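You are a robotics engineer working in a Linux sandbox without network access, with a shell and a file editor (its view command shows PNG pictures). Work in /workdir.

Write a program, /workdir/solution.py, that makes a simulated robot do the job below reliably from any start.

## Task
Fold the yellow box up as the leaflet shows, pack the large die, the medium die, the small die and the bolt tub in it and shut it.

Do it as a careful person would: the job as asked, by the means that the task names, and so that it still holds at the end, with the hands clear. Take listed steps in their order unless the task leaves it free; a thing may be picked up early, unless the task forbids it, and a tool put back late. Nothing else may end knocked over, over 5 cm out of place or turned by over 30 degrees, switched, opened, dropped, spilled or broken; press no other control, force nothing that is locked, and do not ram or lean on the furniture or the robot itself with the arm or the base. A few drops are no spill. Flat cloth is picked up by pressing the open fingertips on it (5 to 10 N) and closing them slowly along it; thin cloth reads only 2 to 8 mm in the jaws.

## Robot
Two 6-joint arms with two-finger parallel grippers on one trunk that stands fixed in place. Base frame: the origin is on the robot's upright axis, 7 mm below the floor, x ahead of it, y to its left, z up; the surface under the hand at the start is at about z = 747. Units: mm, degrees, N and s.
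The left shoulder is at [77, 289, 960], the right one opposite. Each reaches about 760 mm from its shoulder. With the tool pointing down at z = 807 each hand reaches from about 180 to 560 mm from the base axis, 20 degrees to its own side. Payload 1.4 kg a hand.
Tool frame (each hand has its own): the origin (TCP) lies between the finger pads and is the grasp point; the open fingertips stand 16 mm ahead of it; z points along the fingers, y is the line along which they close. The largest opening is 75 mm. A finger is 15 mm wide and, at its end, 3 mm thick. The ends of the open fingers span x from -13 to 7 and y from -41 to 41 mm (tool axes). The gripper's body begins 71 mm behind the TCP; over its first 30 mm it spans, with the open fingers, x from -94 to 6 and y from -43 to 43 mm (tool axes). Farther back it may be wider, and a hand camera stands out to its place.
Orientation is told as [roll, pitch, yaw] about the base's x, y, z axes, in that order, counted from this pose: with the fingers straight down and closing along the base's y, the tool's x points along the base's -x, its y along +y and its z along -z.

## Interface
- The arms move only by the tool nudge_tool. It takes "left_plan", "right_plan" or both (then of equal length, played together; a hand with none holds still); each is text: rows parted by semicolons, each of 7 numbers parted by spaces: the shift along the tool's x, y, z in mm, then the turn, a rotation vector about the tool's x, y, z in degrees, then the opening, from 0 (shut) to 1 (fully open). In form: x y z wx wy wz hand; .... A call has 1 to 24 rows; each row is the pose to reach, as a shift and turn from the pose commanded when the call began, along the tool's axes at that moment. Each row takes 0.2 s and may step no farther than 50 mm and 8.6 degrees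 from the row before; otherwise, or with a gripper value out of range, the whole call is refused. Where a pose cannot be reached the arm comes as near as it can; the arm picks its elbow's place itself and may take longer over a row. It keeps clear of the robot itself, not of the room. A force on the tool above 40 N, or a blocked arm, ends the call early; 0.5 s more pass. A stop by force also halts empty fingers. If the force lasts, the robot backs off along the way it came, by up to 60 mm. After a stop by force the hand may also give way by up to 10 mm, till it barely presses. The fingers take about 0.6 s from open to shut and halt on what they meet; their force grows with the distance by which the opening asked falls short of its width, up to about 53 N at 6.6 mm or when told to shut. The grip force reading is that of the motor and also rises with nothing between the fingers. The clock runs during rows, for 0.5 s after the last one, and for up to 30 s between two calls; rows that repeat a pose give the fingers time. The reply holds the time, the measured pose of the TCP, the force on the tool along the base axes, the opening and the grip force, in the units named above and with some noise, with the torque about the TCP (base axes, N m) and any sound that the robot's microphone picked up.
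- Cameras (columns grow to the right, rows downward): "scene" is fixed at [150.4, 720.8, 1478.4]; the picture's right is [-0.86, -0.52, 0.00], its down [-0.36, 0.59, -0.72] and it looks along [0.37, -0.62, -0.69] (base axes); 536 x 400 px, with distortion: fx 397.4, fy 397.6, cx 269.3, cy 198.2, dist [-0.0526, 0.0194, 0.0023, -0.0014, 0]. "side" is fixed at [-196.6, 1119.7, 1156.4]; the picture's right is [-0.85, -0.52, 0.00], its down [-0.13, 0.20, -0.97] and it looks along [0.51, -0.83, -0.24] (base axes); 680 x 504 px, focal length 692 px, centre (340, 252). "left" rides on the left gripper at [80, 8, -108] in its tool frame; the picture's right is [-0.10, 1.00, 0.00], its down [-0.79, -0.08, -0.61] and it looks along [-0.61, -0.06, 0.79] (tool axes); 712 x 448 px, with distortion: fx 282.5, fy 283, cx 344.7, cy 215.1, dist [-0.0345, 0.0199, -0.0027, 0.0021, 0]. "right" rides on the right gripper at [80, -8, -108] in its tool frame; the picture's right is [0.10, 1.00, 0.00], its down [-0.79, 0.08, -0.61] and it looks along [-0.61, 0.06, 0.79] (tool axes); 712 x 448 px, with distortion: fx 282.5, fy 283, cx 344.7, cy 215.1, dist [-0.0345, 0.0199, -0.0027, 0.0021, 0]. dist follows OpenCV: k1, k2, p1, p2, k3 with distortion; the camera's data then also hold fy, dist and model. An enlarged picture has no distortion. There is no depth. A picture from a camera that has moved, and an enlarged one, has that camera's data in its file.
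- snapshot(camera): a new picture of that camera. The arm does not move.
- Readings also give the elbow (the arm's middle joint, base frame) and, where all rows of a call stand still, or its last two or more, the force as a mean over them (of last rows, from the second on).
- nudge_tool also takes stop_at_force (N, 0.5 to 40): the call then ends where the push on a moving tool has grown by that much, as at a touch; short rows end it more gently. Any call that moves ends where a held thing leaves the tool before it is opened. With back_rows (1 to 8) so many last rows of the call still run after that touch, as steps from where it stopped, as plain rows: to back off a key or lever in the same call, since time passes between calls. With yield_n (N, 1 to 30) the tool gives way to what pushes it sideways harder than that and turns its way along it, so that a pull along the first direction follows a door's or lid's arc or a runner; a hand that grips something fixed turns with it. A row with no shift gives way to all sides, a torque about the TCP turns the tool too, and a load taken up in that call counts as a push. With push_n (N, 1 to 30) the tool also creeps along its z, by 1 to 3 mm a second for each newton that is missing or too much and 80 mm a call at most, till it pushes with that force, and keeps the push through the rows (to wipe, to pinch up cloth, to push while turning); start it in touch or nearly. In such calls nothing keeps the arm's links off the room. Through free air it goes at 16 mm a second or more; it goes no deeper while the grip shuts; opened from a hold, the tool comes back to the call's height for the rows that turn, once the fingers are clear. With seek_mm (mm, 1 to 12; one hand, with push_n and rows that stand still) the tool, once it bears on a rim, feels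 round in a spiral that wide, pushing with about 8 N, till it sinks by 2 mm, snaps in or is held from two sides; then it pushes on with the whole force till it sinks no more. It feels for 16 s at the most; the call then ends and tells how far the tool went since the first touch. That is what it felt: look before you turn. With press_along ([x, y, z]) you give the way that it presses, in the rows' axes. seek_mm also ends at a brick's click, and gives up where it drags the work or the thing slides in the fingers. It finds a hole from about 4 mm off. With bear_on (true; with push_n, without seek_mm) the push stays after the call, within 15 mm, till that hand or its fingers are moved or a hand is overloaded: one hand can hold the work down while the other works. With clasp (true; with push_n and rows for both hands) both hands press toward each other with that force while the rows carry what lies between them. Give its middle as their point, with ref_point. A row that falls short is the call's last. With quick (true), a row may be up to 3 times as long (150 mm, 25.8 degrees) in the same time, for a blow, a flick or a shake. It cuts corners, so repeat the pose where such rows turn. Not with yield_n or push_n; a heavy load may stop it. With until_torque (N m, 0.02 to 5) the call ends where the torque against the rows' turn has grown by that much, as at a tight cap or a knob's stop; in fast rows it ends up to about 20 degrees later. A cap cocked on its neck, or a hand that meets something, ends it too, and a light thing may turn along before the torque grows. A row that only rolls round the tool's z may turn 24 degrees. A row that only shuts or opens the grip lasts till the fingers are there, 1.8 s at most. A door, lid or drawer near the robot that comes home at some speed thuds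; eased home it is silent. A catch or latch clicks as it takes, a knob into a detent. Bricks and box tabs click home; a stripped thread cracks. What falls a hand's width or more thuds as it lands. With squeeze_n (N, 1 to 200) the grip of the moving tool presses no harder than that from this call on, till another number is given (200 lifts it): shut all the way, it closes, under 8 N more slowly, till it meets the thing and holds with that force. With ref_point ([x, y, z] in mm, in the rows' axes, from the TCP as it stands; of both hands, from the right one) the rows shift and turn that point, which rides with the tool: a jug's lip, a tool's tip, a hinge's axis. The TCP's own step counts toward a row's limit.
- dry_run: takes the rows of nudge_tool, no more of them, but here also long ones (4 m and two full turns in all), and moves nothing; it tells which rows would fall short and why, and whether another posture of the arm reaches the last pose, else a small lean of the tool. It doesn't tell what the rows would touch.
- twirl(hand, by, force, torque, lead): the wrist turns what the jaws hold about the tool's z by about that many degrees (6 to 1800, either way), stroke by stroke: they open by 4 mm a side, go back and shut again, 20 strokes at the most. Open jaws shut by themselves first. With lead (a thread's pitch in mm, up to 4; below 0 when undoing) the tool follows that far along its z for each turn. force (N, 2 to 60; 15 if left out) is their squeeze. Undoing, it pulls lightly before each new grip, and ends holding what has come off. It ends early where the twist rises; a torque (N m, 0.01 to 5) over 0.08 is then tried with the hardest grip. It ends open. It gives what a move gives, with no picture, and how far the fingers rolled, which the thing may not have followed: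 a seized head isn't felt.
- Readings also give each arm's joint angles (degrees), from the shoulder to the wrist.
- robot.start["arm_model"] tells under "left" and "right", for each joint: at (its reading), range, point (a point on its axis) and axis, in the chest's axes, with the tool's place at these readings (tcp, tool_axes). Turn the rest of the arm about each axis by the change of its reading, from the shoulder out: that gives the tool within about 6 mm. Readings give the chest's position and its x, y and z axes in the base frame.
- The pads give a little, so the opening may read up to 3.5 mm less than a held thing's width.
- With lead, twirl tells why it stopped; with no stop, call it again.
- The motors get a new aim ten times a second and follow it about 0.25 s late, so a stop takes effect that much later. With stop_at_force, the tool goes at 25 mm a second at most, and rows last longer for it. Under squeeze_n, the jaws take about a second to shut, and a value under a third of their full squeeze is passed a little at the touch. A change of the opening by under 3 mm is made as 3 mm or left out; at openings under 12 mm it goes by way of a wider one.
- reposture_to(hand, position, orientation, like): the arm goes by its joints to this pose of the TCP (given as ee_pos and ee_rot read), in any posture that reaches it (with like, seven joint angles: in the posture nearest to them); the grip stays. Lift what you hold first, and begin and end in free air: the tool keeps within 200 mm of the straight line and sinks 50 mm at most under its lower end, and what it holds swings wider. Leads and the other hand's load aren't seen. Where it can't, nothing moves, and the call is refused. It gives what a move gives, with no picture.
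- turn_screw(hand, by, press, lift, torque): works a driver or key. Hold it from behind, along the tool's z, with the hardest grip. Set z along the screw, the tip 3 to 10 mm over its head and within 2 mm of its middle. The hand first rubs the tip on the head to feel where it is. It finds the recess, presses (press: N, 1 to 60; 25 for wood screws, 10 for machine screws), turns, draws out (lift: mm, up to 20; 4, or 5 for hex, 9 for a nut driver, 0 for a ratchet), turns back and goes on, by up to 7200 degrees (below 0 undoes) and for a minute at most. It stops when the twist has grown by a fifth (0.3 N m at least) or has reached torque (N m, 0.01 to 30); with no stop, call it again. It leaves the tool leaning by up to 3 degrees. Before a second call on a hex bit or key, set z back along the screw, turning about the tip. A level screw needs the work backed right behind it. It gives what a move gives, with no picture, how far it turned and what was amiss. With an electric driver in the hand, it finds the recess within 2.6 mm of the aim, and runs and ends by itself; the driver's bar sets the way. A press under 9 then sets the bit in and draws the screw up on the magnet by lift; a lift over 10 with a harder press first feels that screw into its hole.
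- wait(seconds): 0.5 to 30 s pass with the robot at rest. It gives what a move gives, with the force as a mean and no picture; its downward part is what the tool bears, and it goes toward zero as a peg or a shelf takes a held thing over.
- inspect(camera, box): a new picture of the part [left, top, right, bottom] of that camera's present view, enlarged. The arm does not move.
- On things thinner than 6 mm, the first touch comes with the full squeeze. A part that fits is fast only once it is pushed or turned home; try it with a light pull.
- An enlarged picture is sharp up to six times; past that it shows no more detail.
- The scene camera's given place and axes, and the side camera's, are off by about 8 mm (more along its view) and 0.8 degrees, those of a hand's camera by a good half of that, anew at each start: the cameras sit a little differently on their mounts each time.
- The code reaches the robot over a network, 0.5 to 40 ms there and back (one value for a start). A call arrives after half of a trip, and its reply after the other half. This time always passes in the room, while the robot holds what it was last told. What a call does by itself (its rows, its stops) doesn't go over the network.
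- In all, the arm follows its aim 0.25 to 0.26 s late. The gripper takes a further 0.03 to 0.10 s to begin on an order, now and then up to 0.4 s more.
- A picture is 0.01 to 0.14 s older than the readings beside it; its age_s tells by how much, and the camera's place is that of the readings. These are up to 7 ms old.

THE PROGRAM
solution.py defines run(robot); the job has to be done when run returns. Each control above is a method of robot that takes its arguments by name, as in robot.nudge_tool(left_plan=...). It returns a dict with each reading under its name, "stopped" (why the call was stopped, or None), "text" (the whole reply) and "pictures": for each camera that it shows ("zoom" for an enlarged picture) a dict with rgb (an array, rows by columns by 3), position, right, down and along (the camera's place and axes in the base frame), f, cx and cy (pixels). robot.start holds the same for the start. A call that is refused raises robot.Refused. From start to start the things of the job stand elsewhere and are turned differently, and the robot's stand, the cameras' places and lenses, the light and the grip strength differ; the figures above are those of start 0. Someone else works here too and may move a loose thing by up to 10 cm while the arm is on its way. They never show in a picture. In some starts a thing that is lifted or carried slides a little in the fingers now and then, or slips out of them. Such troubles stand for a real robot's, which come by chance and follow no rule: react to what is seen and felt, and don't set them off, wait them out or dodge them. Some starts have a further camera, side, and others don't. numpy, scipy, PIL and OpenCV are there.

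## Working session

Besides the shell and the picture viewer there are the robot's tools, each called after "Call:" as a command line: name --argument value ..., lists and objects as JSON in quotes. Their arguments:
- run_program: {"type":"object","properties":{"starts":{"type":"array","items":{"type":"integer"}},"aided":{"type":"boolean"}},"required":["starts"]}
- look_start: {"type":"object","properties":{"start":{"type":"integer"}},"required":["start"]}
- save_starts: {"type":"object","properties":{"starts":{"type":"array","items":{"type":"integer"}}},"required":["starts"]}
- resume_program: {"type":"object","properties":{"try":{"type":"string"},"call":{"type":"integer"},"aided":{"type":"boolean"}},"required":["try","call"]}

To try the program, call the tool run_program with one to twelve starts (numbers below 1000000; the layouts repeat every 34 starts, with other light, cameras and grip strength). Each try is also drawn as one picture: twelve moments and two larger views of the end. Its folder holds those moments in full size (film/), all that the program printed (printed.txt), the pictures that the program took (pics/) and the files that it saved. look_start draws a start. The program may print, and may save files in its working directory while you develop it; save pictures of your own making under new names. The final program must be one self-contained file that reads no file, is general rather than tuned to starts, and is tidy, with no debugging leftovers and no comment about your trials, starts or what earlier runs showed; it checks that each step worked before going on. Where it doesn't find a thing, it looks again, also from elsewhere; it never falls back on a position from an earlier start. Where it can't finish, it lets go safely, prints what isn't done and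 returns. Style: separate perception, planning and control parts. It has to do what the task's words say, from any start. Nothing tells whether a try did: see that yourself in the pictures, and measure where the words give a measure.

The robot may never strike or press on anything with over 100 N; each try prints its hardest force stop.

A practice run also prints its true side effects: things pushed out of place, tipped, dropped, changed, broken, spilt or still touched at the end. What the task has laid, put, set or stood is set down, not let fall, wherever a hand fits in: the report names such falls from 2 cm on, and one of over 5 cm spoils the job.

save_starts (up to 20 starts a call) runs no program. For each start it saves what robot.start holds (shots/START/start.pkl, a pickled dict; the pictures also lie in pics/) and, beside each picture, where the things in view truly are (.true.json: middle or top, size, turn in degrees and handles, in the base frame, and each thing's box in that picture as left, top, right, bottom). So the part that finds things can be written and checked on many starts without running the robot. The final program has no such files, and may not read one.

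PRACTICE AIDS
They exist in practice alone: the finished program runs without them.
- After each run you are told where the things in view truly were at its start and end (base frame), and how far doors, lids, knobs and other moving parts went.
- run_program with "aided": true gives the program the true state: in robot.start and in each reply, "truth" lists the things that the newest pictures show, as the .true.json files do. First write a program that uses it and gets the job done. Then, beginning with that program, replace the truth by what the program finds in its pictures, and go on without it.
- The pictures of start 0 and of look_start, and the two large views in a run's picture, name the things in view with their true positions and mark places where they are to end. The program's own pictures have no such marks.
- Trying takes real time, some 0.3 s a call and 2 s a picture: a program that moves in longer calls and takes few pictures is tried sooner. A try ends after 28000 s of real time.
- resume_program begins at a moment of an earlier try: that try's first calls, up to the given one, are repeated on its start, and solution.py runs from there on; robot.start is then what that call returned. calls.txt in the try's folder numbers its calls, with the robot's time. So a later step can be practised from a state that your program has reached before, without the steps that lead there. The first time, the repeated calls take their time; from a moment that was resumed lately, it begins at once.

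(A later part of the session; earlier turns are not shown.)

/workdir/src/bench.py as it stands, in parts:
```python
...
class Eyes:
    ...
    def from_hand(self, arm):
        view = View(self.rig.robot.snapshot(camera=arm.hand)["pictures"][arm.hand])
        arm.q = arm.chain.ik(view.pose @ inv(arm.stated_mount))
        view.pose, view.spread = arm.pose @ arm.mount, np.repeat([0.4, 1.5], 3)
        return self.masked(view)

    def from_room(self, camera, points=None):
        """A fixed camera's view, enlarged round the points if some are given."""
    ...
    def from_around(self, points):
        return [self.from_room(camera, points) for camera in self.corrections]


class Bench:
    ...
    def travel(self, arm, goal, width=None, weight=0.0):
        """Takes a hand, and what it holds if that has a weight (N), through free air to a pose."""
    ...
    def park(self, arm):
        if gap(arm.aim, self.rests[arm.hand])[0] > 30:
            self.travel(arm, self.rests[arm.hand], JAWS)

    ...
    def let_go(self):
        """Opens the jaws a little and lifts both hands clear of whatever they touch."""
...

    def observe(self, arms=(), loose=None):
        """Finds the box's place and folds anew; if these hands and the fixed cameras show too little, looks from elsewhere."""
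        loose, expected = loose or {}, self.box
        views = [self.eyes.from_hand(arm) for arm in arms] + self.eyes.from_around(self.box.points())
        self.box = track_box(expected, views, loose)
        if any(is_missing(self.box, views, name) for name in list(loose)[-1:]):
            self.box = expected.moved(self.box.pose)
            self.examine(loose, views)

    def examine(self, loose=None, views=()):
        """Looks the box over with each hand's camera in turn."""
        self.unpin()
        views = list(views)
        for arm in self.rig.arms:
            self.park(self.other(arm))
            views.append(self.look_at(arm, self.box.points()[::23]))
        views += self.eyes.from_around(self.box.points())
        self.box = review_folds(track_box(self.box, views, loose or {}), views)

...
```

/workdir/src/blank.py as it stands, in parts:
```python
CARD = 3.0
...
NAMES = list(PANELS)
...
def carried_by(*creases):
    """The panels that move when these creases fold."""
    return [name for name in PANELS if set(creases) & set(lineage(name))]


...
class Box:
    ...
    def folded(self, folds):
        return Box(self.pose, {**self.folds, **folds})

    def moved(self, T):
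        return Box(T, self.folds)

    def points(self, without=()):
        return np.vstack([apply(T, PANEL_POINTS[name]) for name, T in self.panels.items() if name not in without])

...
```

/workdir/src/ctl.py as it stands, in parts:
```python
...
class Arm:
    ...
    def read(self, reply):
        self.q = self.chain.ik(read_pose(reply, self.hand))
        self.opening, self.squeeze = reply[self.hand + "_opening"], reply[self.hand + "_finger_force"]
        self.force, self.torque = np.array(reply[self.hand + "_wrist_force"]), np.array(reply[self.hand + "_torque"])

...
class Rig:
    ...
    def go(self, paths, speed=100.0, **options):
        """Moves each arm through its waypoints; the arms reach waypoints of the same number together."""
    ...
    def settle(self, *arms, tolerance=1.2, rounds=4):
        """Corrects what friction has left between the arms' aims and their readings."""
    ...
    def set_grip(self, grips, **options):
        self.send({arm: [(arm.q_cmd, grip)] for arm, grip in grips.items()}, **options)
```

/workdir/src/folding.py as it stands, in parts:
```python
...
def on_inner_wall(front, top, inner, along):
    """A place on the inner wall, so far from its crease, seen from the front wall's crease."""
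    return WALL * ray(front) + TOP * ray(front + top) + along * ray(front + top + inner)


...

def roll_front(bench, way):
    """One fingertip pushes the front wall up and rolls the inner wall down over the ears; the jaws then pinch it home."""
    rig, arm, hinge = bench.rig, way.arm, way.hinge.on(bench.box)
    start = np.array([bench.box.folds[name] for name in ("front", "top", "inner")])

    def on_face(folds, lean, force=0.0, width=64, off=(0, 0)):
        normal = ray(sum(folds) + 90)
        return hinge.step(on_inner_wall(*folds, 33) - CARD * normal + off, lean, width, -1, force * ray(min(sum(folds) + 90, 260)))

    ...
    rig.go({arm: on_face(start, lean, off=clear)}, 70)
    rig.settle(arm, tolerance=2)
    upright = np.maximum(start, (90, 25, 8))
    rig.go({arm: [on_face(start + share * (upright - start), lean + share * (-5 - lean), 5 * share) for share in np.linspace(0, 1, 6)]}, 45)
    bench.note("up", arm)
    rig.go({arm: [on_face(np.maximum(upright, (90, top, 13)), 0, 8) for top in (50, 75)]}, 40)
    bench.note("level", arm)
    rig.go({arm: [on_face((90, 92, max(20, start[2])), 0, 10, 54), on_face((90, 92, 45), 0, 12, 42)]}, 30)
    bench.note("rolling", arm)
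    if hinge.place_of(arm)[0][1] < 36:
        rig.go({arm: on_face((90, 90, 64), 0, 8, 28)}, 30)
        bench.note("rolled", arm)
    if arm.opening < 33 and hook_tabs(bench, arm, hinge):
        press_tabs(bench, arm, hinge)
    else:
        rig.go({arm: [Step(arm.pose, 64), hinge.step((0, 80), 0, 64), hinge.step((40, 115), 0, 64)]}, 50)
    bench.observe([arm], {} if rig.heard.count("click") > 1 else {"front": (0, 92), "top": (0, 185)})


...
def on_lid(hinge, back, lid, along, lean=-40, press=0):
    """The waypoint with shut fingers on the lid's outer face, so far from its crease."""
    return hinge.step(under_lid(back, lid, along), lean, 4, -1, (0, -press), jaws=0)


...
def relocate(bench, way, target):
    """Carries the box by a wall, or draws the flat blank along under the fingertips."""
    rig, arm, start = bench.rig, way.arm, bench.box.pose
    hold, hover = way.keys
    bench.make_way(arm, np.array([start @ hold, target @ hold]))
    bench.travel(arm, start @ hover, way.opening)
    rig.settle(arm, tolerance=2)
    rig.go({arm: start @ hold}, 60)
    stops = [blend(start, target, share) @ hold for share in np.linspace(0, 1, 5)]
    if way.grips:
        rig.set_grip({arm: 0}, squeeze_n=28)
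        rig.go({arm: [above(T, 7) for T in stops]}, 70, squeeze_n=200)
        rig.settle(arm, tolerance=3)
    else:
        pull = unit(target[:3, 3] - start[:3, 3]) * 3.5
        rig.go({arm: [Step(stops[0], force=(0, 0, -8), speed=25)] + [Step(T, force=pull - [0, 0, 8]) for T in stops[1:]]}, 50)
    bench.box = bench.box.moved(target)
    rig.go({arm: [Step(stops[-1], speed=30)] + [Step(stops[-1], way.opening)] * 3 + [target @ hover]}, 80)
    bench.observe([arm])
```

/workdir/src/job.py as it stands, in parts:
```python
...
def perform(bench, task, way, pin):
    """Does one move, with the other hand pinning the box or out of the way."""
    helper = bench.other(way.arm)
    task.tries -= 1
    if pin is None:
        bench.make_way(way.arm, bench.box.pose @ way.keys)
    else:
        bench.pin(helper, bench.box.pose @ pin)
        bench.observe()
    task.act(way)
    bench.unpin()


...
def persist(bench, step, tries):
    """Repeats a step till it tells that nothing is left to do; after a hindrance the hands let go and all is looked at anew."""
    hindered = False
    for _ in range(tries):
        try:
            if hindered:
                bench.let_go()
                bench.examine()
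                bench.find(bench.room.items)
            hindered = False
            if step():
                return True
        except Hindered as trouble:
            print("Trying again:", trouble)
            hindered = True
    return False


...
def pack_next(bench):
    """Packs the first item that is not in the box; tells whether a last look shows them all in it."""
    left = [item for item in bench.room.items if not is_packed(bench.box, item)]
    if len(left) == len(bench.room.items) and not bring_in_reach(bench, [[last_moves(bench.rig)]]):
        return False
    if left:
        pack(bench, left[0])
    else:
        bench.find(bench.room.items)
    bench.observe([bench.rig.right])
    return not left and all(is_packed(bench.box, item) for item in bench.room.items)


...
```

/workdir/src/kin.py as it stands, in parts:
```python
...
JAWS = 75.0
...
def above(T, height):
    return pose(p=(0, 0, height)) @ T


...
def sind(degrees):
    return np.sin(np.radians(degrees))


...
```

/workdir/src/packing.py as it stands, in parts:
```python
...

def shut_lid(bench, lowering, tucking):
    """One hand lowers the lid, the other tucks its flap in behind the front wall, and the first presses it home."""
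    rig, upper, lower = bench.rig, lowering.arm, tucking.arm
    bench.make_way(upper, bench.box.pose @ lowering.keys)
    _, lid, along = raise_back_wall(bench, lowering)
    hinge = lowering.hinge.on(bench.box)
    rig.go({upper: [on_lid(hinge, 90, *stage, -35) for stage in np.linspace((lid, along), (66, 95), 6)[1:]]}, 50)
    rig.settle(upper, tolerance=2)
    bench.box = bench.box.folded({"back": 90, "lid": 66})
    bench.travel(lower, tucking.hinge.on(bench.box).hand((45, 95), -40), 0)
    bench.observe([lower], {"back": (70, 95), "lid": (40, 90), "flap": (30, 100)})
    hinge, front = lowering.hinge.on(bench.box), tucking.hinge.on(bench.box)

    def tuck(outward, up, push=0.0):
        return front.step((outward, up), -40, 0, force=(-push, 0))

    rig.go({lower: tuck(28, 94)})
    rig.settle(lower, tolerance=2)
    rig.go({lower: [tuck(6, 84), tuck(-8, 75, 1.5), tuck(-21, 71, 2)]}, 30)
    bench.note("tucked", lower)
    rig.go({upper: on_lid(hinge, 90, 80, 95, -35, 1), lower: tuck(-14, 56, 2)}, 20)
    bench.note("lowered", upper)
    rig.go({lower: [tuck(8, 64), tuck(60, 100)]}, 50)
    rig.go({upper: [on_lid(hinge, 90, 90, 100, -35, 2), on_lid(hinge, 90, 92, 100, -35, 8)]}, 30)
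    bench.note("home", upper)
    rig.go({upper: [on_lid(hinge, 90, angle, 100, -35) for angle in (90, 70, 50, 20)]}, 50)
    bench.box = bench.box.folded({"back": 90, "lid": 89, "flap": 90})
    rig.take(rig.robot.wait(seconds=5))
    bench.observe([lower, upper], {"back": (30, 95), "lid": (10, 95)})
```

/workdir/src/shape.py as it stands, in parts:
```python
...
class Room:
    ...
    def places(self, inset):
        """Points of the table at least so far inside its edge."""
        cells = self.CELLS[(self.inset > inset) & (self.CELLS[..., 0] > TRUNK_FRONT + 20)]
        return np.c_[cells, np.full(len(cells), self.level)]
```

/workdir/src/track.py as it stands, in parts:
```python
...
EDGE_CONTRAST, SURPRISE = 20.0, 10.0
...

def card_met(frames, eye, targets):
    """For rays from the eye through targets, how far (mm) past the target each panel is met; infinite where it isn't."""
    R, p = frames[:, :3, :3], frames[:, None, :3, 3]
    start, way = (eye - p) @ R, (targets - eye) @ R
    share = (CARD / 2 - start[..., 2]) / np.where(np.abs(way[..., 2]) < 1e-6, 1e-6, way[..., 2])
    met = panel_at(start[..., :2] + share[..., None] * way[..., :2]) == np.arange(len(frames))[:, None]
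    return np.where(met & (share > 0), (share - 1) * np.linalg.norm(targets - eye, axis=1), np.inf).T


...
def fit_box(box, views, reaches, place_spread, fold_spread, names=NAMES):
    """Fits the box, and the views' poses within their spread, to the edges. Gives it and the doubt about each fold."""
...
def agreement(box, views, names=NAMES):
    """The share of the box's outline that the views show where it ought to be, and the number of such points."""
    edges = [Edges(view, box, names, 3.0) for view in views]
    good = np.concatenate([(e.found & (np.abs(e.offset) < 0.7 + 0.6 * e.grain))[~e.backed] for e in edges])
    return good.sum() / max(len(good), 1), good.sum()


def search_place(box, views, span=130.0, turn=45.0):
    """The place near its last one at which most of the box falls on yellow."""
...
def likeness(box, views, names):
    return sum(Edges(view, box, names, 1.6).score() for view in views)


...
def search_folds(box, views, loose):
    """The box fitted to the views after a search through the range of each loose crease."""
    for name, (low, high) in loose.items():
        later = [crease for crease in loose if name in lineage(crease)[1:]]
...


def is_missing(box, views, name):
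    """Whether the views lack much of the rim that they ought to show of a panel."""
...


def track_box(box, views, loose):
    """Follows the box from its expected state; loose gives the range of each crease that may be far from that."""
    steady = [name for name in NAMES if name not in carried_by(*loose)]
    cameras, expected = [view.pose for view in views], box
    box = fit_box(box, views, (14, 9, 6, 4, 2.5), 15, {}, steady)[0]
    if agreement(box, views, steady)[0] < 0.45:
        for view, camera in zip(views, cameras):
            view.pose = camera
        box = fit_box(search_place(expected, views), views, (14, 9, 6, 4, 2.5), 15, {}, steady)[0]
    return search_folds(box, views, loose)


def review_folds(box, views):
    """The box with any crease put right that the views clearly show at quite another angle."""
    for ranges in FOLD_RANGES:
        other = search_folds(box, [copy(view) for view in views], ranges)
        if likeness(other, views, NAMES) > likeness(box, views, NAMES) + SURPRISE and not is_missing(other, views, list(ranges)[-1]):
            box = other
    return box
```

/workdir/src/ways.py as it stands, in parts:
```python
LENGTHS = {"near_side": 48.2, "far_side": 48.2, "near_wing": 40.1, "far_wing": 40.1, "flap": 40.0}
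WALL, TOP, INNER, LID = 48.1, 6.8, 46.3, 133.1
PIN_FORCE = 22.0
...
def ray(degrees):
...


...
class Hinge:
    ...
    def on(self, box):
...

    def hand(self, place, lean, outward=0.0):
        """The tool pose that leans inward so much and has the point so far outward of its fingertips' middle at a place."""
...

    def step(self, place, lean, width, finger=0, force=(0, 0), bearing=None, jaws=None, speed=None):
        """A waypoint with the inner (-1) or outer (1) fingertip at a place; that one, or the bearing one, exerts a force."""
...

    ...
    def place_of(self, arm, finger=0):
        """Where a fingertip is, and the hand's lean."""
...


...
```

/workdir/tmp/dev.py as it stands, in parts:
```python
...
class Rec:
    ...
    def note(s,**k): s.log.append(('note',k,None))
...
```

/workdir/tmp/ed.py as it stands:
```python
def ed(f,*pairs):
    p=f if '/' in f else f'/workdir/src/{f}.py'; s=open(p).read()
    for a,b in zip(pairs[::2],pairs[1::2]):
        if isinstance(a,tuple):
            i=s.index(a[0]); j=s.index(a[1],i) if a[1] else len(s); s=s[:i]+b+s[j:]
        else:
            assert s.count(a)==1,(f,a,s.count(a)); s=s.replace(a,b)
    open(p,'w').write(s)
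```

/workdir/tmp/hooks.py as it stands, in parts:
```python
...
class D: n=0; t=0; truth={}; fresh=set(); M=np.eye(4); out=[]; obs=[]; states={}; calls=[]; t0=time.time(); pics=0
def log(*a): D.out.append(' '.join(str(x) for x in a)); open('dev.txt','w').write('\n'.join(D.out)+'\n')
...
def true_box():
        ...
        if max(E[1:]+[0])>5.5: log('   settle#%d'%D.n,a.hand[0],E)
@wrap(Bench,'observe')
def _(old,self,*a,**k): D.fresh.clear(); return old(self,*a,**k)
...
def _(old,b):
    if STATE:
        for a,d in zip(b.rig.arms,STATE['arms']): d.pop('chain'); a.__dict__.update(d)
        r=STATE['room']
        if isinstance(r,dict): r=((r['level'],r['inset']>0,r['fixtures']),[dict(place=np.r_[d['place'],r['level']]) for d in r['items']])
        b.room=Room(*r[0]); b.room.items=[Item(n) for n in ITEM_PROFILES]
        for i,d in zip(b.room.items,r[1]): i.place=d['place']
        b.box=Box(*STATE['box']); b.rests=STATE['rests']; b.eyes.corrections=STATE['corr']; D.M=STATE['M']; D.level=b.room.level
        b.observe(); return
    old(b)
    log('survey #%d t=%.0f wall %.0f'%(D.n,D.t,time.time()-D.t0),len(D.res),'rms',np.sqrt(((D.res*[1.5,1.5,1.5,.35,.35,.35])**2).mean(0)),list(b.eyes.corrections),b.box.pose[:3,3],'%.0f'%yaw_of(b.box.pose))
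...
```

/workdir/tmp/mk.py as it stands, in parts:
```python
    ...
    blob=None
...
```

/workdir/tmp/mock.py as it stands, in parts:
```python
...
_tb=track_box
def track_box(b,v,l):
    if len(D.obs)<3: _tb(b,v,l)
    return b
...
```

```bash
cd /workdir && cat tmp/tv.py; grep -n "see#1002\|see#1028\|see#992\|settle" runs/115_start21/dev.txt | cut -c1-250; python3 tmp/tv.py 115_start21 1002 true; cat tmp/keep_close.py
```

```text
"""tv.py FULLRUN n [true]: draws the fit"""
__name__='x'; exec(open('/workdir/tmp/tt.py').read())
run='/workdir/runs/'+sys.argv[1]; o=[o for o in records(run) if o['n']==int(sys.argv[2])][0]; V=views_of(run,o)
b=track_box(Box(o['pose'],o['folds']),V,o['loose']); t=b.folded({n:o['true_folds'][n] for n in NAMES if n in o['fresh']})
print('like',likeness(b,V,NAMES),likeness(t,V,NAMES),{n:(round(b.folds[n]),round(t.folds[n])) for n in NAMES if abs(b.folds[n]-t.folds[n])>3})
grid([draw_fit(v,t if len(sys.argv)>3 else b,600) for v in V],2)
47:  see#992 (326,21,-10)  agree 0.69/370
49:  see#1002 (326,21,-10) back=91 lid=64 flap=64 agree 0.46/170 TRUE flap=51 SEEN flap=64
55:  see#1028 (393,-38,-12) back=40 lid=49 agree 0.07/56 moved 89/1 TRUE back=56 flap=-5 SEEN back=40 flap=90 POSE OFF 73.7/0.5
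like 106.2545599460602 103.27249411344529 {'flap': (64, 51)}
exec_f1
def pack(a,name,D,h,at):
    rig=X.rig; B=KEEP['B']
    for again in range(3):
        p=apply(KEEP['M'],ITEMS[name]); p[2]=B[2,3]+11; g=apply(B,(*at,14))
        paths=poses_of(ATTITUDES[:,None],np.array([p,p+[0,0,90],g+[0,0,90],g]))
        k,c=choose(a,paths,D+14,TILTS/20+10*abs(ATTITUDES[:,2,1]),raised(),balls_now(other_of(a))); T=paths[k]
        travel(a,T[0],D+24,100); rig.go({a:pose(p=(0,0,35))@T[0]},120); rig.settle(a,tolerance=2); see(None,'right'); old=ITEMS[name]
        ITEMS.update({n:X.T[n]['centre'] for n in ITEMS if n in X.T})
        if np.linalg.norm(np.array(old)-ITEMS[name])<3: break
    rig.go({a:T[0]},50); rig.set_grip({a:0},squeeze_n=20)
    rig.go({a:[T[1],T[2],pose(p=(0,0,50))@T[3]]},120); rig.settle(a,tolerance=2); rig.go({a:[T[3],Step(T[3],force=(0,0,-3))]},40)
    rig.go({a:[Step(T[3],D+12)]*3+[T[2]]},80,squeeze_n=200)
ITEMS={'large die':(606,-165,748),'medium die':(403,-212,746),'small die':(490,-215,745),'bolt tub':(366,-135,747)}
def chain(b,l,s,phi=0,r=None):
    p=48.1*un(b)[0]+s*un(b+l)[0]
    return p-1.5*un(b+l)[1] if r is None else p+r*un(b+l+phi)[0]-1.5*un(b+l+phi)[1]
def run(robot):
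    rig,a,Rr=begin(robot)
    try:
        B,F=see('start'); HIDE.update(n for n in F if n not in('flap','lid','back')); f=1
        H=hinge_frame(B,'back',0); Hf=hinge_frame(B,'front',0)
        def P(p,lean=-40,force=(0,0)): return Step(hand_at(H,p,lean,f,(0,-2,16)),0,force=H[:3,:3]@[force[0],0,force[1]])
        C=lambda y,z,push=0:Step(hand_at(Hf,(-y-71.5,z-1.5),-40,-1),0,force=B[:3,1]*push)
        rig.go({a:[P((-110,200),-30),P((-40,240),-40),P((70,220),-40),P((85,70),-40)]},100)
        rig.go({a:[P(chain(b,42,25)) for b in(46,60,75,92)]},50); pic('90 '+st(a),(0,0,40),150,'side')
        rig.go({a:[P(chain(90,l,s),-35) for l,s in((50,35),(58,55),(64,80),(66,95))]},50); rig.settle(a,tolerance=2); pic('66 '+st(a),(0,0,40),150,'side')
        print('clear',clearance(arm_balls(Rr,Rr.angles(C(-48,72).T),0),balls_now(a)))
        travel(Rr,C(-100,96).T,0,96); rig.settle(Rr,tolerance=2)
        rig.go({Rr:[C(-78,86),C(-64,77,1.5),C(-50,73,2)]},30); pic('tucked '+st(Rr),(0,0,40),150,'side')
        rig.go({a:P(chain(90,80,95),-35,(0,-1)),Rr:C(-58,58,2)},20); pic('down '+st(a),(0,0,40),150,'side')
        rig.go({Rr:[C(-80,65),C(-130,100)]},50)
        rig.go({a:[P(chain(90,90,100),-35,(0,-2)),P(chain(90,92,100),-35,(0,-8))]},30); pic('92 '+st(a),(0,0,40),150,'side')
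        rig.go({a:[P(chain(90,l,100),-35) for l in(90,70,50,20)]},50); pic('off '+st(a),(0,0,40),150,'side')
        X.R.wait(seconds=30); pic('later',(0,0,40),150,'side')
    finally: X.R.save()
```

View /workdir/tmp/m.png

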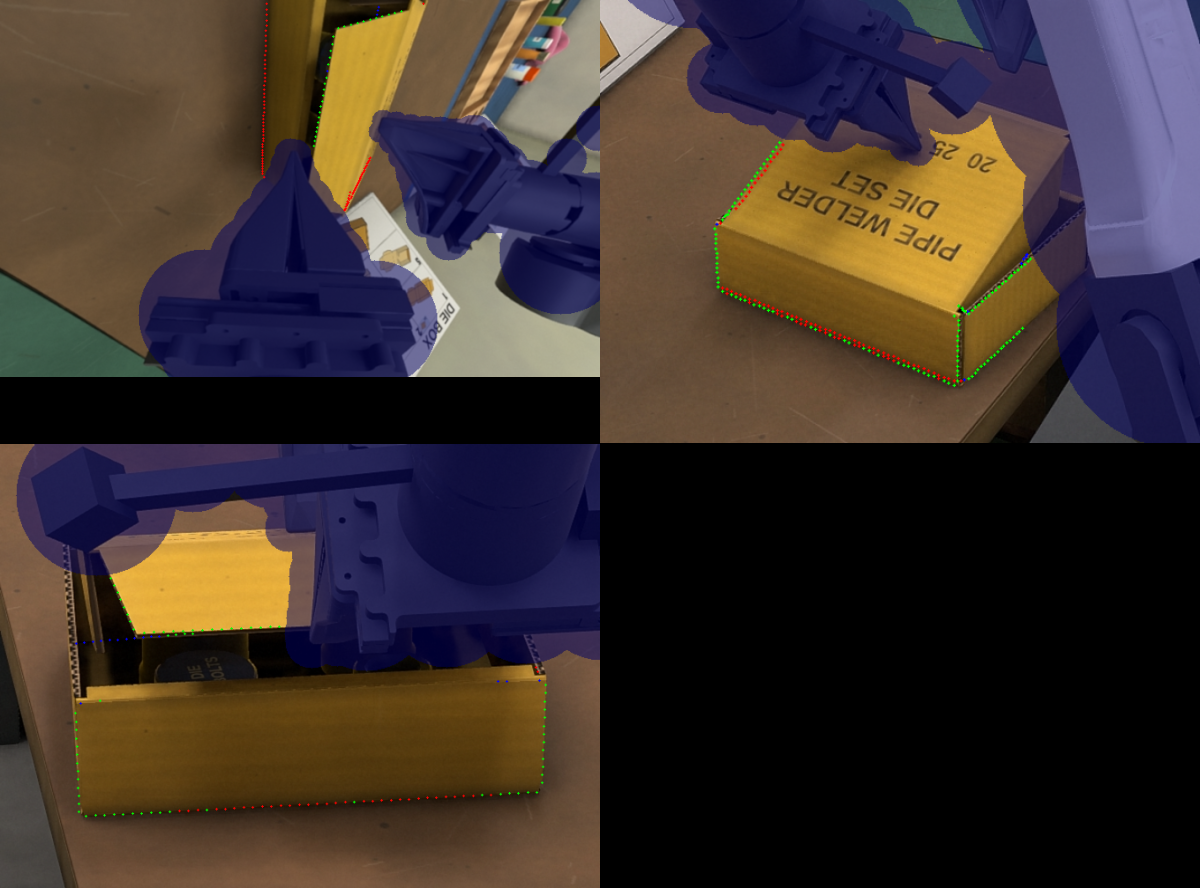

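```bash
cd /workdir && cat tmp/tt.py; head -20 src/kin.py; cat > tmp/e.py <<'EOF'
exec(open('tmp/ed.py').read())
ed('track', ('def track_box(','def review_folds('),
'''def track_box(box, views, loose):
    """Follows the box from its expected state; loose gives the range of each crease that may be far from that.

    Where that fits badly, it is also tried sprung open and at other places."""
    steady = [name for name in NAMES if name not in carried_by(*loose)]
    shapes = [box] + [box.folded(shape) for shape in SPRUNG_SHAPES if set(shape) - {"inner"} <= set(loose)]
    fits = []
    for elsewhere, shape in product((False, True), shapes):
        tried = [copy(view) for view in views]
        fit = fit_box(search_place(shape, views) if elsewhere else shape, tried, (14, 9, 6, 4, 2.5), 15, {}, steady)[0]
        if shape is not box:
            fit = fit_box(fit, tried, (14, 9, 6), 3, dict.fromkeys([*loose, "inner"][:len(loose) + ("top" in loose)], 10))[0]
        fit = search_folds(fit, tried, loose if shape is box else {})
        fits.append((likeness(fit, tried, NAMES) - SURPRISE * elsewhere, fit, tried))
        if max(agreement(*fit[1:])[0] for fit in fits) > (0.55 if shape is shapes[-1] else 0.8):
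            break
    _, fit, tried = max(fits, key=lambda fit: fit[0])
    views[:] = tried
    return fit


''',
'''

def card_met(''','''SPRUNG_SHAPES = ({"front": 50, "top": 40, "inner": 60}, {"front": 48, "top": 35, "inner": 25},
                 {"back": 58, "lid": 50, "flap": 58}, {"back": 58, "lid": 50, "flap": 0})


def card_met(''')
ed('bench', ('''    def observe(self''','''    def examine('''),
'''    def glance(self, arms=(), loose=None):
        """Finds the box's place and folds anew with the fixed cameras and those of these hands. Gives the views."""
        views = [self.eyes.from_hand(arm) for arm in arms] + self.eyes.from_around(self.box.points())
        self.box = track_box(self.box, views, loose or {})
        return views

    def observe(self, arms, loose):
        """Finds what a move has made of the loose creases; if a glance shows too little, looks from elsewhere."""
        expected, views = self.box, self.glance(arms, loose)
        if any(is_missing(self.box, views, name) for name in list(loose)[-1:]):
            self.box = expected.moved(self.box.pose)
            self.examine(loose, views)

''',
'''        self.box = review_folds(track_box(self.box, views, loose or {}), views)''','''        self.box = review_folds(track_box(self.box, views, loose or {}), views)''')
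ed('job','        bench.observe()\n','        bench.glance()\n','bench.observe([bench.rig.right])','bench.glance([bench.rig.right])')
ed('folding','    bench.observe([arm])\n','    bench.glance([arm])\n')
ed('packing', ('''    bench.travel(lower, tucking.hinge.on''','''    rig.go({upper: [on_lid(hinge, 90, 90, 100'''),
'''    bench.travel(lower, on_flap(tucking.hinge.on(bench.box), 66, bench.box.folds["flap"] - 28, 65).T, 0)
    bench.glance([lower], {"lid": (50, 75)})
    hinge, front = lowering.hinge.on(bench.box), tucking.hinge.on(bench.box)
    lid, flap = bench.box.folds["lid"], bench.box.folds["flap"]
    rig.go({lower: on_flap(front, lid, flap - 28, 36)})
    rig.settle(lower, tolerance=2)
    rig.go({lower: [on_flap(front, lid, angle, 31, 2) for angle in np.linspace(flap, 113, 5)]}, 30)
    bench.note("tucked", lower)
    rig.go({upper: on_lid(hinge, 90, 80, 95, -35, 1), lower: on_flap(front, 80, 108, 15, 2)}, 20)
    bench.note("lowered", upper)
    rig.go({lower: [front.hand(place, -40) for place in ((8, 64), (60, 100))]}, 50)
''',
'''def shut_lid(''','''def on_flap(hinge, lid, flap, along, push=0.0):
    """The waypoint, seen from the front wall's crease, with shut fingers on the flap of the lowered lid."""
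    place = [-2 * FLOOR_HALF, WALL] + LID * ray(90 - lid) + along * ray(90 - lid - flap)
    return hinge.step(place, -40, 0, force=push * ray(-lid - flap))


def shut_lid(''',
'{"back": (30, 95), "lid": (10, 95)})','{"back": (30, 95), "lid": (10, 95)})')
ed('ways','WALL, TOP, INNER, LID = 48.1, 6.8, 46.3, 133.1','FLOOR_HALF, WALL, TOP, INNER, LID = 71.5, 48.1, 6.8, 46.3, 133.1')
ed('track','if set(shape) - {"inner"} <= set(loose)]','if set(list(shape)[:2]) <= set(loose)]',
'dict.fromkeys([*loose, "inner"][:len(loose) + ("top" in loose)], 10))[0]','dict.fromkeys(carried_by(*loose), 8))[0]')
EOF
python3 tmp/e.py; sed -i "s/@wrap(Bench,'observe')/@wrap(Bench,'glance')/; s/b.observe(); return/b.glance(); return/" tmp/hooks.py; python3 tmp/mk.py at=115_start21:992; time python3 tmp/tt.py 111 113 115 | cut -c1-200
```

```text
"""tt.py RUNGLOB...: offline tracker test on recorded observations"""
exec(open('/workdir/tmp/lib.py').read()); import zlib
def views_of(run,rec,key='views'):
    P=sorted(glob.glob(run+'/pics/*.png'),key=lambda f:int(os.path.basename(f).split('_')[0])); P=[p for p in P if not os.path.basename(p).startswith('000')]
    d=DEV[run]; tot=max(v['number'] or 0 for o in d['obs'] for v in o.get('views',[]))+1
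    out=[]
    for v in rec[key]:
        w=loadview(P[v['number']+OFF.get(run,0)]); w.pose=v['pose'].copy(); w.spread=v['spread']; w.hidden=np.frombuffer(zlib.decompress(v['hidden']),w.hidden.dtype).reshape(w.hidden.shape).copy(); out.append(w)
    return out
DEV={}; OFF={}; NOSIDE=int(os.environ.get('NOSIDE',0))
def records(run):
    DEV[run]=d=pickle.load(open(run+'/dev.pkl','rb')); R=[o for o in d['obs'] if 'true_folds' in o]
    for OFF[run] in range(8):
        try: [views_of(run,o) for o in R[:3]]; break
        except ValueError: pass
    return R
if __name__=='__main__':
  for run in sorted(sum((glob.glob('/workdir/runs/'+a+'*') for a in sys.argv[1:]),[])):
    R=records(run); t0=time.time(); out=[]
    for o in R:
        V=views_of(run,o); b=track_box(Box(o['pose'],o['folds']),V:=V[:len(V)-NOSIDE],o['loose']); t=Box(b.pose,o['true_folds']).folds
        if m:=[n for n in o['loose'] if is_missing(b,V,n)]: out.append(f"#{o['n']} MISSING {m}")
        bad=[f'{n} {t[m]:.0f}/{b.folds[m]:.0f}' for n in NAMES[1:] if n!='top' and n in o['fresh'] and abs(t[m:='roll' if n=='inner' else n]-b.folds[m])>5]
        if bad: out.append(f"#{o['n']} "+' '.join(bad))
    print(run[14:],len(R),'%.1fs'%((time.time()-t0)/len(R)),'; '.join(out))
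import re
from contextlib import suppress
from copy import copy
from functools import partial
from itertools import product

import cv2
import numpy as np
from scipy.ndimage import distance_transform_edt
from scipy.optimize import linear_sum_assignment
from scipy.spatial import cKDTree
from scipy.spatial.transform import Rotation

TOOL_DOWN = np.diag([-1.0, 1.0, -1.0])
JOINTS = [0, 1, 3, 4, 5, 6]
TIP = np.array([0.0, 0.0, 16.0])
JAWS = 75.0


def rot(axis, degrees):
2459 lines
111_start21 12 0.4s #571 MISSING ['front']; #571 far_front_ear 84/90; #594 MISSING ['front']; #613 MISSING ['front']
113_start21 7 0.6s #570 MISSING ['front']; #570 far_front_ear 84/90; #595 MISSING ['front']; #616 MISSING ['front']
115_start21 24 4.1s #1002 flap 51/64; #1010 MISSING ['back', 'lid', 'flap']; #1010 back 70/92 lid 38/90 flap 51/80; #1028 MISSING ['back', 'lid']; #1028 back 56/78 lid 51/38 near_wing 96/89 far_wing 9
real	1m49.033s
user	1m58.012s
sys	0m4.624s
```

```bash
cd /workdir && cat > tmp/e.py <<'EOF'
exec(open('tmp/ed.py').read())
ed('packing','bench.box.folded({"back": 90, "lid": 66})','bench.box.folded({"back": 90, "lid": 66, "flap": min(bench.box.folds["flap"], 56)})')
EOF
python3 tmp/e.py; python3 tmp/mk.py at=115_start21:992
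```

```text
2459 lines
```

Call:
resume_program --try "115_start21" --call 992 --aided true

```text
start 21: the program ran to its end; ended at 1902 s after 29 calls; force stops 0; side effects: none; picture: runs/116_start21/film.png
truly, at the start (base frame, mm): yellow box middle [431.0, 101.0, 747.0], turned 10.0 degrees; large die middle [468.0, -178.0, 762.0], turned -132.0 degrees; yellow box inside top [431.0, 102.0, 748.0], turned 10.0 degrees; medium die middle [274.0, -77.0, 760.0], turned 166.0 degrees; small die middle [359.0, -219.0, 759.0], turned 170.0 degrees; bolt tub middle [445.0, -95.0, 761.0], turned 6.0 degrees; yellow box left side middle [322.0, 82.0, 747.0], turned to 0.0 degrees (shut 90.0, open 0.0); yellow box left back ear middle [306.0, 176.0, 747.0], turned to 0.0 degrees (shut 90.0, open 0.0); yellow box left front ear middle [339.0, -14.0, 747.0], turned to -0.0 degrees (shut 90.0, open 0.0); yellow box back wall middle [415.0, 195.0, 747.0], turned to -0.0 degrees (shut 90.0, open 0.0); yellow box front wall middle [448.0, 6.0, 747.0], turned to -0.0 degrees (shut 90.0, open 0.0); yellow box wall top middle [452.0, -21.0, 747.0], turned to -0.0 degrees (shut 90.0, open 0.0); yellow box left lid wing middle [300.0, 270.0, 747.0], turned to 0.0 degrees (shut 90.0, open 0.0); yellow box inner wall middle [457.0, -47.0, 747.0], turned to 0.0 degrees (shut 90.0, open 0.0); yellow box lid middle [399.0, 284.0, 747.0], turned to -0.0 degrees (shut 90.0, open 0.0); yellow box right side middle [540.0, 120.0, 747.0], turned to 0.0 degrees (shut 90.0, open 0.0)
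truly, at the end (base frame, mm): yellow box middle [339.0, 23.0, 747.0], turned -10.0 degrees; large die middle [307.0, 55.0, 765.0], turned -174.0 degrees; yellow box inside top [340.0, 25.0, 748.0], turned -10.0 degrees; medium die middle [379.0, 52.0, 763.0], turned 126.0 degrees; small die middle [373.0, -2.0, 762.0], turned -116.0 degrees; bolt tub middle [301.0, 8.0, 764.0], turned 86.0 degrees; caddy middle [486.0, 637.0, 758.0], turned -95.0 degrees; yellow box left back ear middle [293.0, 101.0, 771.0], turned to 90.1 degrees (shut 90.0, open 0.0); yellow box back wall middle [352.0, 95.0, 771.0], turned to 87.7 degrees (shut 90.0, open 0.0); yellow box right back ear middle [410.0, 80.0, 771.0], turned to 90.1 degrees (shut 90.0, open 0.0); yellow box wall top middle [327.0, -44.0, 796.0], turned to 79.8 degrees (shut 90.0, open 0.0); yellow box front wall middle [327.0, -47.0, 771.0], turned to 89.5 degrees (shut 90.0, open 0.0); yellow box inner wall middle [328.0, -40.0, 772.0], turned to 99.2 degrees (shut 90.0, open 0.0); yellow box lid middle [341.0, 30.0, 792.0], turned to 95.1 degrees (shut 90.0, open 0.0); yellow box lid flap middle [329.0, -36.0, 769.0], turned to 84.6 degrees (shut 90.0, open 0.0); yellow box left lid wing middle [261.0, 42.0, 773.0], turned to 95.1 degrees (shut 90.0, open 0.0)
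truly, parts that move: yellow box left side turns from 90 (shut) to 0 (open) degrees: 0 at the start, 0 to 89.7 on the way, 89.7 at the end; yellow box left back ear turns from 90 (shut) to 0 (open) degrees: 0 at the start, 0 to 90.7 on the way, 90.1 at the end; yellow box left front ear turns from 90 (shut) to 0 (open) degrees: -0 at the start, -0 to 89.7 on the way, 89.6 at the end; yellow box back wall turns from 90 (shut) to 0 (open) degrees: -0 at the start, -0 to 90.6 on the way, 87.7 at the end; yellow box front wall turns from 90 (shut) to 0 (open) degrees: -0 at the start, -0 to 89.8 on the way, 89.5 at the end; yellow box wall top turns from 90 (shut) to 0 (open) degrees: -0 at the start, -0 to 80.8 on the way, 79.8 at the end; yellow box left lid wing turns from 90 (shut) to 0 (open) degrees: 0 at the start, 0 to 96.3 on the way, 95.1 at the end; yellow box inner wall turns from 90 (shut) to 0 (open) degrees: 0 at the start, 0 to 99.9 on the way, 99.2 at the end
The box is folded, packed and shut.
```

```bash
cd /workdir && python3 tmp/lg.py 116 | cut -c1-260 | head -40
```

```text
== 116_start21   [#994 ag0.68]
#994 t=1845 shut - 66 [#1004 ag0.52]
   tucked#1007 tip [ -2.8 -54.2  69.2] dev [-2.8 -3.7 -3.8] op 0.0 back=85 lid=74 flap=103
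   lowered#1009 tip [ -0.7 -19.9  65.8] dev [-0.7  0.3 -0.6] op 0.0 back=87 lid=86 flap=91
   home#1012 tip [ -1.6 -23.8  47.2] dev [-1.6  3.   0.7] op 0.0 lid=92 flap=88 93,84 [#1019 ag0.44 lid=95(seen 84)]
PRINT #1019 The box is folded, packed and shut.
END #1021 t=1902 wall 249
```

```bash
cd /workdir; ls runs/116_start21/film | tail -4; python3 tmp/tv.py 116_start21 1019 true; ls start0/pics
```

```text
08_1884s.png
09_1884s.png
10_1902s.png
11_1902s.png
like 218.64970725774765 219.2284705042839 {'back': (93, 88), 'lid': (84, 95), 'flap': (91, 85)}
000_left.json
000_left.png
000_right.json
000_right.png
000_scene.json
000_scene.png
000_side.json
000_side.png
```

View /workdir/tmp/m.png

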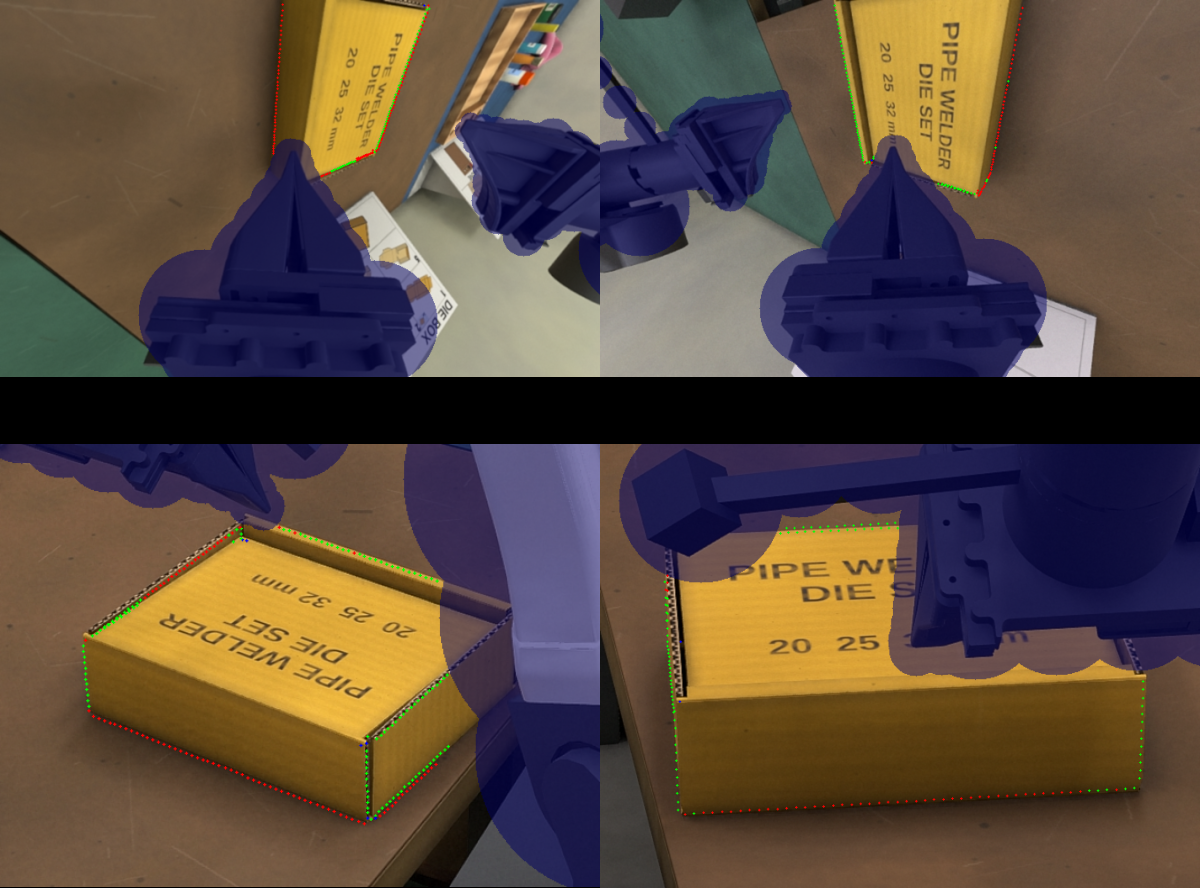

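```bash
cd /workdir && cat > tmp/e.py <<'EOF'
exec(open('tmp/ed.py').read())
ed('folding', ('def roll_front(','''    bench.note("rolling", arm)'''),
'''def on_face(hinge, folds, lean, force=0.0, width=64, off=(0, 0)):
    """The waypoint with the inner fingertip on the inner wall, at these angles of the front wall's three creases."""
    place = on_inner_wall(*folds, 33) - CARD * ray(sum(folds) + 90) + off
    return hinge.step(place, lean, width, -1, force * ray(min(sum(folds) + 90, 260)))


def lay_over(bench, arm, hinge, start):
    """One fingertip pushes the front wall upright and its inner wall on over the ears."""
    rig, clear, lean = bench.rig, 18 * ray(sum(start) - 90), np.interp(sum(start), [60, 100], [-20, -5])
    bench.travel(arm, on_face(hinge, start, lean, off=clear + [8, 30]).T, 64)
    rig.go({arm: on_face(hinge, start, lean, off=clear)}, 70)
    rig.settle(arm, tolerance=2)
    upright = np.maximum(start, (90, 25, 8))
    rig.go({arm: [on_face(hinge, start + share * (upright - start), lean + share * (-5 - lean), 5 * share)
                  for share in np.linspace(0, 1, 6)]}, 45)
    rig.go({arm: [on_face(hinge, np.maximum(upright, (90, top, 13)), 0, 8) for top in (50, 75)]}, 40)
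    bench.note("level", arm)
    rig.go({arm: [on_face(hinge, (90, 92, max(20, start[2])), 0, 10, 54), on_face(hinge, (90, 92, 45), 0, 12, 42)]}, 30)


def lay_over_again(bench, arm, hinge, start):
    """Where the inner wall is bent over already, the outer finger stands the front wall up before the inner one presses."""
    def behind(front, width=JAWS, push=0.0):
        return hinge.step(38 * ray(front) + CARD / 2 * ray(front - 90), -22, width, 1, push * ray(front + 90))

    rig = bench.rig
    bench.travel(arm, above(behind(start[0] - 20).T, 50), JAWS)
    rig.settle(arm, tolerance=2)
    rig.go({arm: [behind(start[0] - 20)] + [behind(front, push=push) for front, push in np.linspace((start[0], 0), (90, 7), 4)]}, 45)
    bench.note("stood", arm)
    rig.go({arm: [behind(90, 42, 7), on_face(hinge, (90, 92, 45), 0, 12, 38)]}, 30)


def roll_front(bench, way):
    """Rolls the inner wall down over the ears and locks its tabs in the floor."""
    rig, arm, hinge = bench.rig, way.arm, way.hinge.on(bench.box)
    start = np.array([bench.box.folds[name] for name in ("front", "top", "inner")])
    rig.heard = ""
    (lay_over if sum(start) < 135 else lay_over_again)(bench, arm, hinge, start)
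''','on_face((90, 90, 64), 0, 8, 28)','on_face(hinge, (90, 90, 64), 0, 8, 28)')
ed('job', ('''        bench.let_go()
    for arm in bench.rig.arms:''',None),'''        with suppress(robot.Refused):
            bench.let_go()
    for arm in bench.rig.arms:
        with suppress(Hindered, robot.Refused):
            bench.park(arm)
''')
EOF
python3 tmp/e.py; python3 tmp/mk.py at=113_start21:571 STOP=flap
```

```text
2479 lines
```

Call:
resume_program --try "113_start21" --call 571 --aided true

```text
start 21: the program ran to its end; ended at 1246 s after 93 calls; force stops 0; side effects: none; picture: runs/117_start21/film.png
truly, at the start (base frame, mm): yellow box middle [431.0, 101.0, 747.0], turned 10.0 degrees; large die middle [468.0, -178.0, 762.0], turned -132.0 degrees; yellow box inside top [431.0, 102.0, 748.0], turned 10.0 degrees; medium die middle [274.0, -77.0, 760.0], turned 166.0 degrees; small die middle [359.0, -219.0, 759.0], turned 170.0 degrees; bolt tub middle [445.0, -95.0, 761.0], turned 6.0 degrees; yellow box left side middle [322.0, 82.0, 747.0], turned to 0.0 degrees (shut 90.0, open 0.0); yellow box left back ear middle [306.0, 176.0, 747.0], turned to 0.0 degrees (shut 90.0, open 0.0); yellow box left front ear middle [339.0, -14.0, 747.0], turned to -0.0 degrees (shut 90.0, open 0.0); yellow box back wall middle [415.0, 195.0, 747.0], turned to -0.0 degrees (shut 90.0, open 0.0); yellow box front wall middle [448.0, 6.0, 747.0], turned to -0.0 degrees (shut 90.0, open 0.0); yellow box wall top middle [452.0, -21.0, 747.0], turned to -0.0 degrees (shut 90.0, open 0.0); yellow box left lid wing middle [300.0, 270.0, 747.0], turned to 0.0 degrees (shut 90.0, open 0.0); yellow box inner wall middle [457.0, -47.0, 747.0],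 turned to 0.0 degrees (shut 90.0, open 0.0); yellow box lid middle [399.0, 284.0, 747.0], turned to -0.0 degrees (shut 90.0, open 0.0); yellow box right side middle [540.0, 120.0, 747.0], turned to 0.0 degrees (shut 90.0, open 0.0)
truly, at the end (base frame, mm): yellow box middle [407.0, 123.0, 747.0], turned -28.0 degrees; large die middle [468.0, -178.0, 762.0], turned -132.0 degrees; yellow box inside top [407.0, 125.0, 748.0], turned -28.0 degrees; medium die middle [274.0, -77.0, 760.0], turned 166.0 degrees; small die middle [359.0, -219.0, 759.0], turned 170.0 degrees; bolt tub middle [445.0, -95.0, 761.0], turned 6.0 degrees; yellow box left lid wing middle [405.0, 337.0, 747.0], turned to 0.0 degrees (shut 90.0, open 0.0); yellow box left back ear middle [383.0, 212.0, 774.0], turned to 90.5 degrees (shut 90.0, open 0.0); yellow box lid middle [493.0, 288.0, 747.0], turned to -0.0 degrees (shut 90.0, open 0.0); yellow box lid flap middle [533.0, 364.0, 747.0], turned to 0.1 degrees (shut 90.0, open 0.0); yellow box left side middle [328.0, 164.0, 771.0], turned to 84.0 degrees (shut 90.0, open 0.0); yellow box back wall middle [451.0, 208.0, 747.0], turned to 0.0 degrees (shut 90.0, open 0.0); yellow box right back ear middle [493.0, 154.0, 774.0], turned to 92.4 degrees (shut 90.0, open 0.0); caddy middle [486.0, 637.0, 758.0], turned -95.0 degrees; yellow box right lid wing middle [583.0, 245.0, 747.0], turned to 0.1 degrees (shut 90.0, open 0.0); yellow box left front ear middle [321.0, 89.0, 774.0], turned to 86.5 degrees (shut 90.0, open 0.0)
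truly, parts that move: yellow box left side turns from 90 (shut) to 0 (open) degrees: 0 at the start, 0 to 90.6 on the way, 84 at the end; yellow box left back ear turns from 90 (shut) to 0 (open) degrees: 0 at the start, 0 to 90.6 on the way, 90.5 at the end; yellow box left front ear turns from 90 (shut) to 0 (open) degrees: -0 at the start, -0 to 97.5 on the way, 86.5 at the end; yellow box back wall turns from 90 (shut) to 0 (open) degrees: -0 at the start, -0 to 0.1 on the way, 0 at the end; yellow box front wall turns from 90 (shut) to 0 (open) degrees: -0 at the start, -0 to 91.1 on the way, 16.6 at the end; yellow box wall top turns from 90 (shut) to 0 (open) degrees: -0 at the start, -0 to 79.2 on the way, 41.5 at the end; yellow box left lid wing turns from 90 (shut) to 0 (open) degrees: 0 at the start, 0 to 0 on the way, 0 at the end; yellow box inner wall turns from 90 (shut) to 0 (open) degrees: 0 at the start, 0 to 116.3 on the way, 47.9 at the end
Not done: the roll does not fold
```

```bash
cd /workdir && python3 tmp/lg.py 117 | cut -c1-200 | head -40
```

```text
== 117_start21 
#573 roll r:
   stood#585 tip [ -0.3 -36.1  58.4] dev [-0.3  2.1  3.8] op 75.0 front=91 top=40 nfe=94 ffe=94
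   rolling#588 tip [ -4.7 -61.5   3.9] dev [ -4.7  -2.5 -24.4] op 39.2 front=88 top=48 inner=97
   rolled#590 tip [ -2.3 -59.2   4.7] dev [ -2.2   2.3 -17.6] op 28.6 front=89 top=51 inner=102
   pinched#592 tip [  0.3 -69.5  15.5] dev [ 0.3 -1.4 -7. ] op 8.6 front=90 top=63 inner=116 fs=88
   slid#595 tip [ -3.7 -72.4   7. ] dev [-3.7 -4.3 -0.6] op 8.6 front=90 top=64 inner=116 fs=88
   parted 0.6#598 tip [  2.6 -68.3  10.2] dev [ 2.6 -0.2 -0.3] op 17.6 front=89 top=64 inner=108 fs=88
   pressed#605 tip [ -2.8 -66.2  47.9] dev [-2.8 -0.7 -4.7] op 3.3 front=52 inner=79 fs=90 ffe=88
   pressed#607 tip [ -4.8 -70.5  39.4] dev [ -4.8  -5.  -13.1] op 3.3 front=52 inner=80 fs=90 ffe=88 49,112
#613 roll r:
   stood#623 tip [  1.5 -28.9  73.1] dev [ 1.5  9.3 18.5] op 74.8 front=91 top=49 inner=61 nfe=95 fs=85 ffe=97
   rolling#626 tip [ -5.4 -68.3   4.5] dev [ -5.4  -9.3 -23.8] op 38.3 front=4 top=37 nfe=86 fs=85 ffe=79
   rolled#628 tip [ -3.7 -65.9   5.3] dev [ -3.7  -4.4 -17. ] op 28.6 front=4 top=37 nfe=86 fs=85 ffe=79
   pinched#630 tip [ -0.3 -66.9  21.6] dev [-0.3  1.2 -0.9] op 0.0 front=18 top=37 nfe=86 fs=85 ffe=79 17,87
#636 roll r:
   level#646 tip [ -3.8 -91.9  13.6] dev [ -3.8 -24.9 -24.6] op 64.0 front=11 inner=68
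   rolling#648 tip [  -4.5 -102.7    8.3] dev [ -4.5 -41.7 -20.1] op 42.7 front=7 top=48 inner=68
   rolled#650 tip [  -4.3 -108.2    7.1] dev [ -4.3 -46.7 -15.2] op 28.4 front=1 top=60 inner=68
   pinched#652 tip [  -3.1 -119.8   23.1] dev [ -3.1 -51.7   0.6] op 2.2 top=44 inner=42 16,90
PRINT #658 Not done: the roll does not fold
END #664 t=1246 wall 274
```

```bash
cd /workdir && cat > tmp/e.py <<'EOF'
exec(open('tmp/ed.py').read())
ed('folding', ('''    rig = bench.rig
    bench.travel(arm, above(behind(''','''    bench.note("stood"'''),
'''    rig, outside = bench.rig, hinge.hand(WALL * ray(start[0]) + [9, -10], -22, JAWS / 2)
    bench.travel(arm, above(outside, 50), JAWS)
    rig.settle(arm, tolerance=2)
    rig.go({arm: [outside] + [behind(front, push=push) for front, push in np.linspace((start[0], 0), (90, 7), 4)]}, 45)
''','if sum(start) < 135','if sum(start[1:]) < 85')
EOF
python3 tmp/e.py; cat > tmp/x2.py <<'EOF'

def hook_tabs(bench, arm, hinge):
    rig=bench.rig
    def nt(tag):
        p,l=hinge.place_of(arm); D.fresh.clear(); bench.eyes.from_room('scene',bench.box.points()); F=true_box().folds
        log('  ',tag,p,'l%.0f op%.1f'%(l,arm.opening),np.array([F[n] for n in('front','top','inner','near_side','far_side')]),'' if {'top','near_side','far_side'}<=D.fresh else 'stale')
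    def at(lean,w,z=10,down=0,x=-3.4): return hinge.step((x,z),lean,w,force=(0,-down))
    nt('rolled')
    for L,sq in ((-16,25),(-16,200),(-24,200)):
        x=-3.4+20*sind(L)
        rig.go({arm:[at(0,26,14),at(L,28,14,0,x)]},40); nt('lean')
        rig.set_grip({arm:0},squeeze_n=sq); nt('shut')
        rig.go({arm:[at(L/2,0,14,10,(x-3.4)/2)]*2},30); nt('half')
        rig.go({arm:[at(-3,0,14,10)]*2},30); nt('-3')
        rig.go({arm:[at(3,0,14,10)]*2},30); nt('+3')
        rig.set_grip({arm:0},squeeze_n=7)
        rig.go({arm:[at(0,0,5,22)]*3},40); nt('slid')
        rig.go({arm:[at(0,0,2,5),at(0,13,2,5),at(0,24,8)]},40); rig.set_grip({arm:arm.grip},squeeze_n=200); nt('parted')
        if 'click' in rig.heard: break
    raise SystemError
EOF
python3 tmp/mk.py at=113_start21:571 STOP=flap extra=x2.py
```

```text
2499 lines
```

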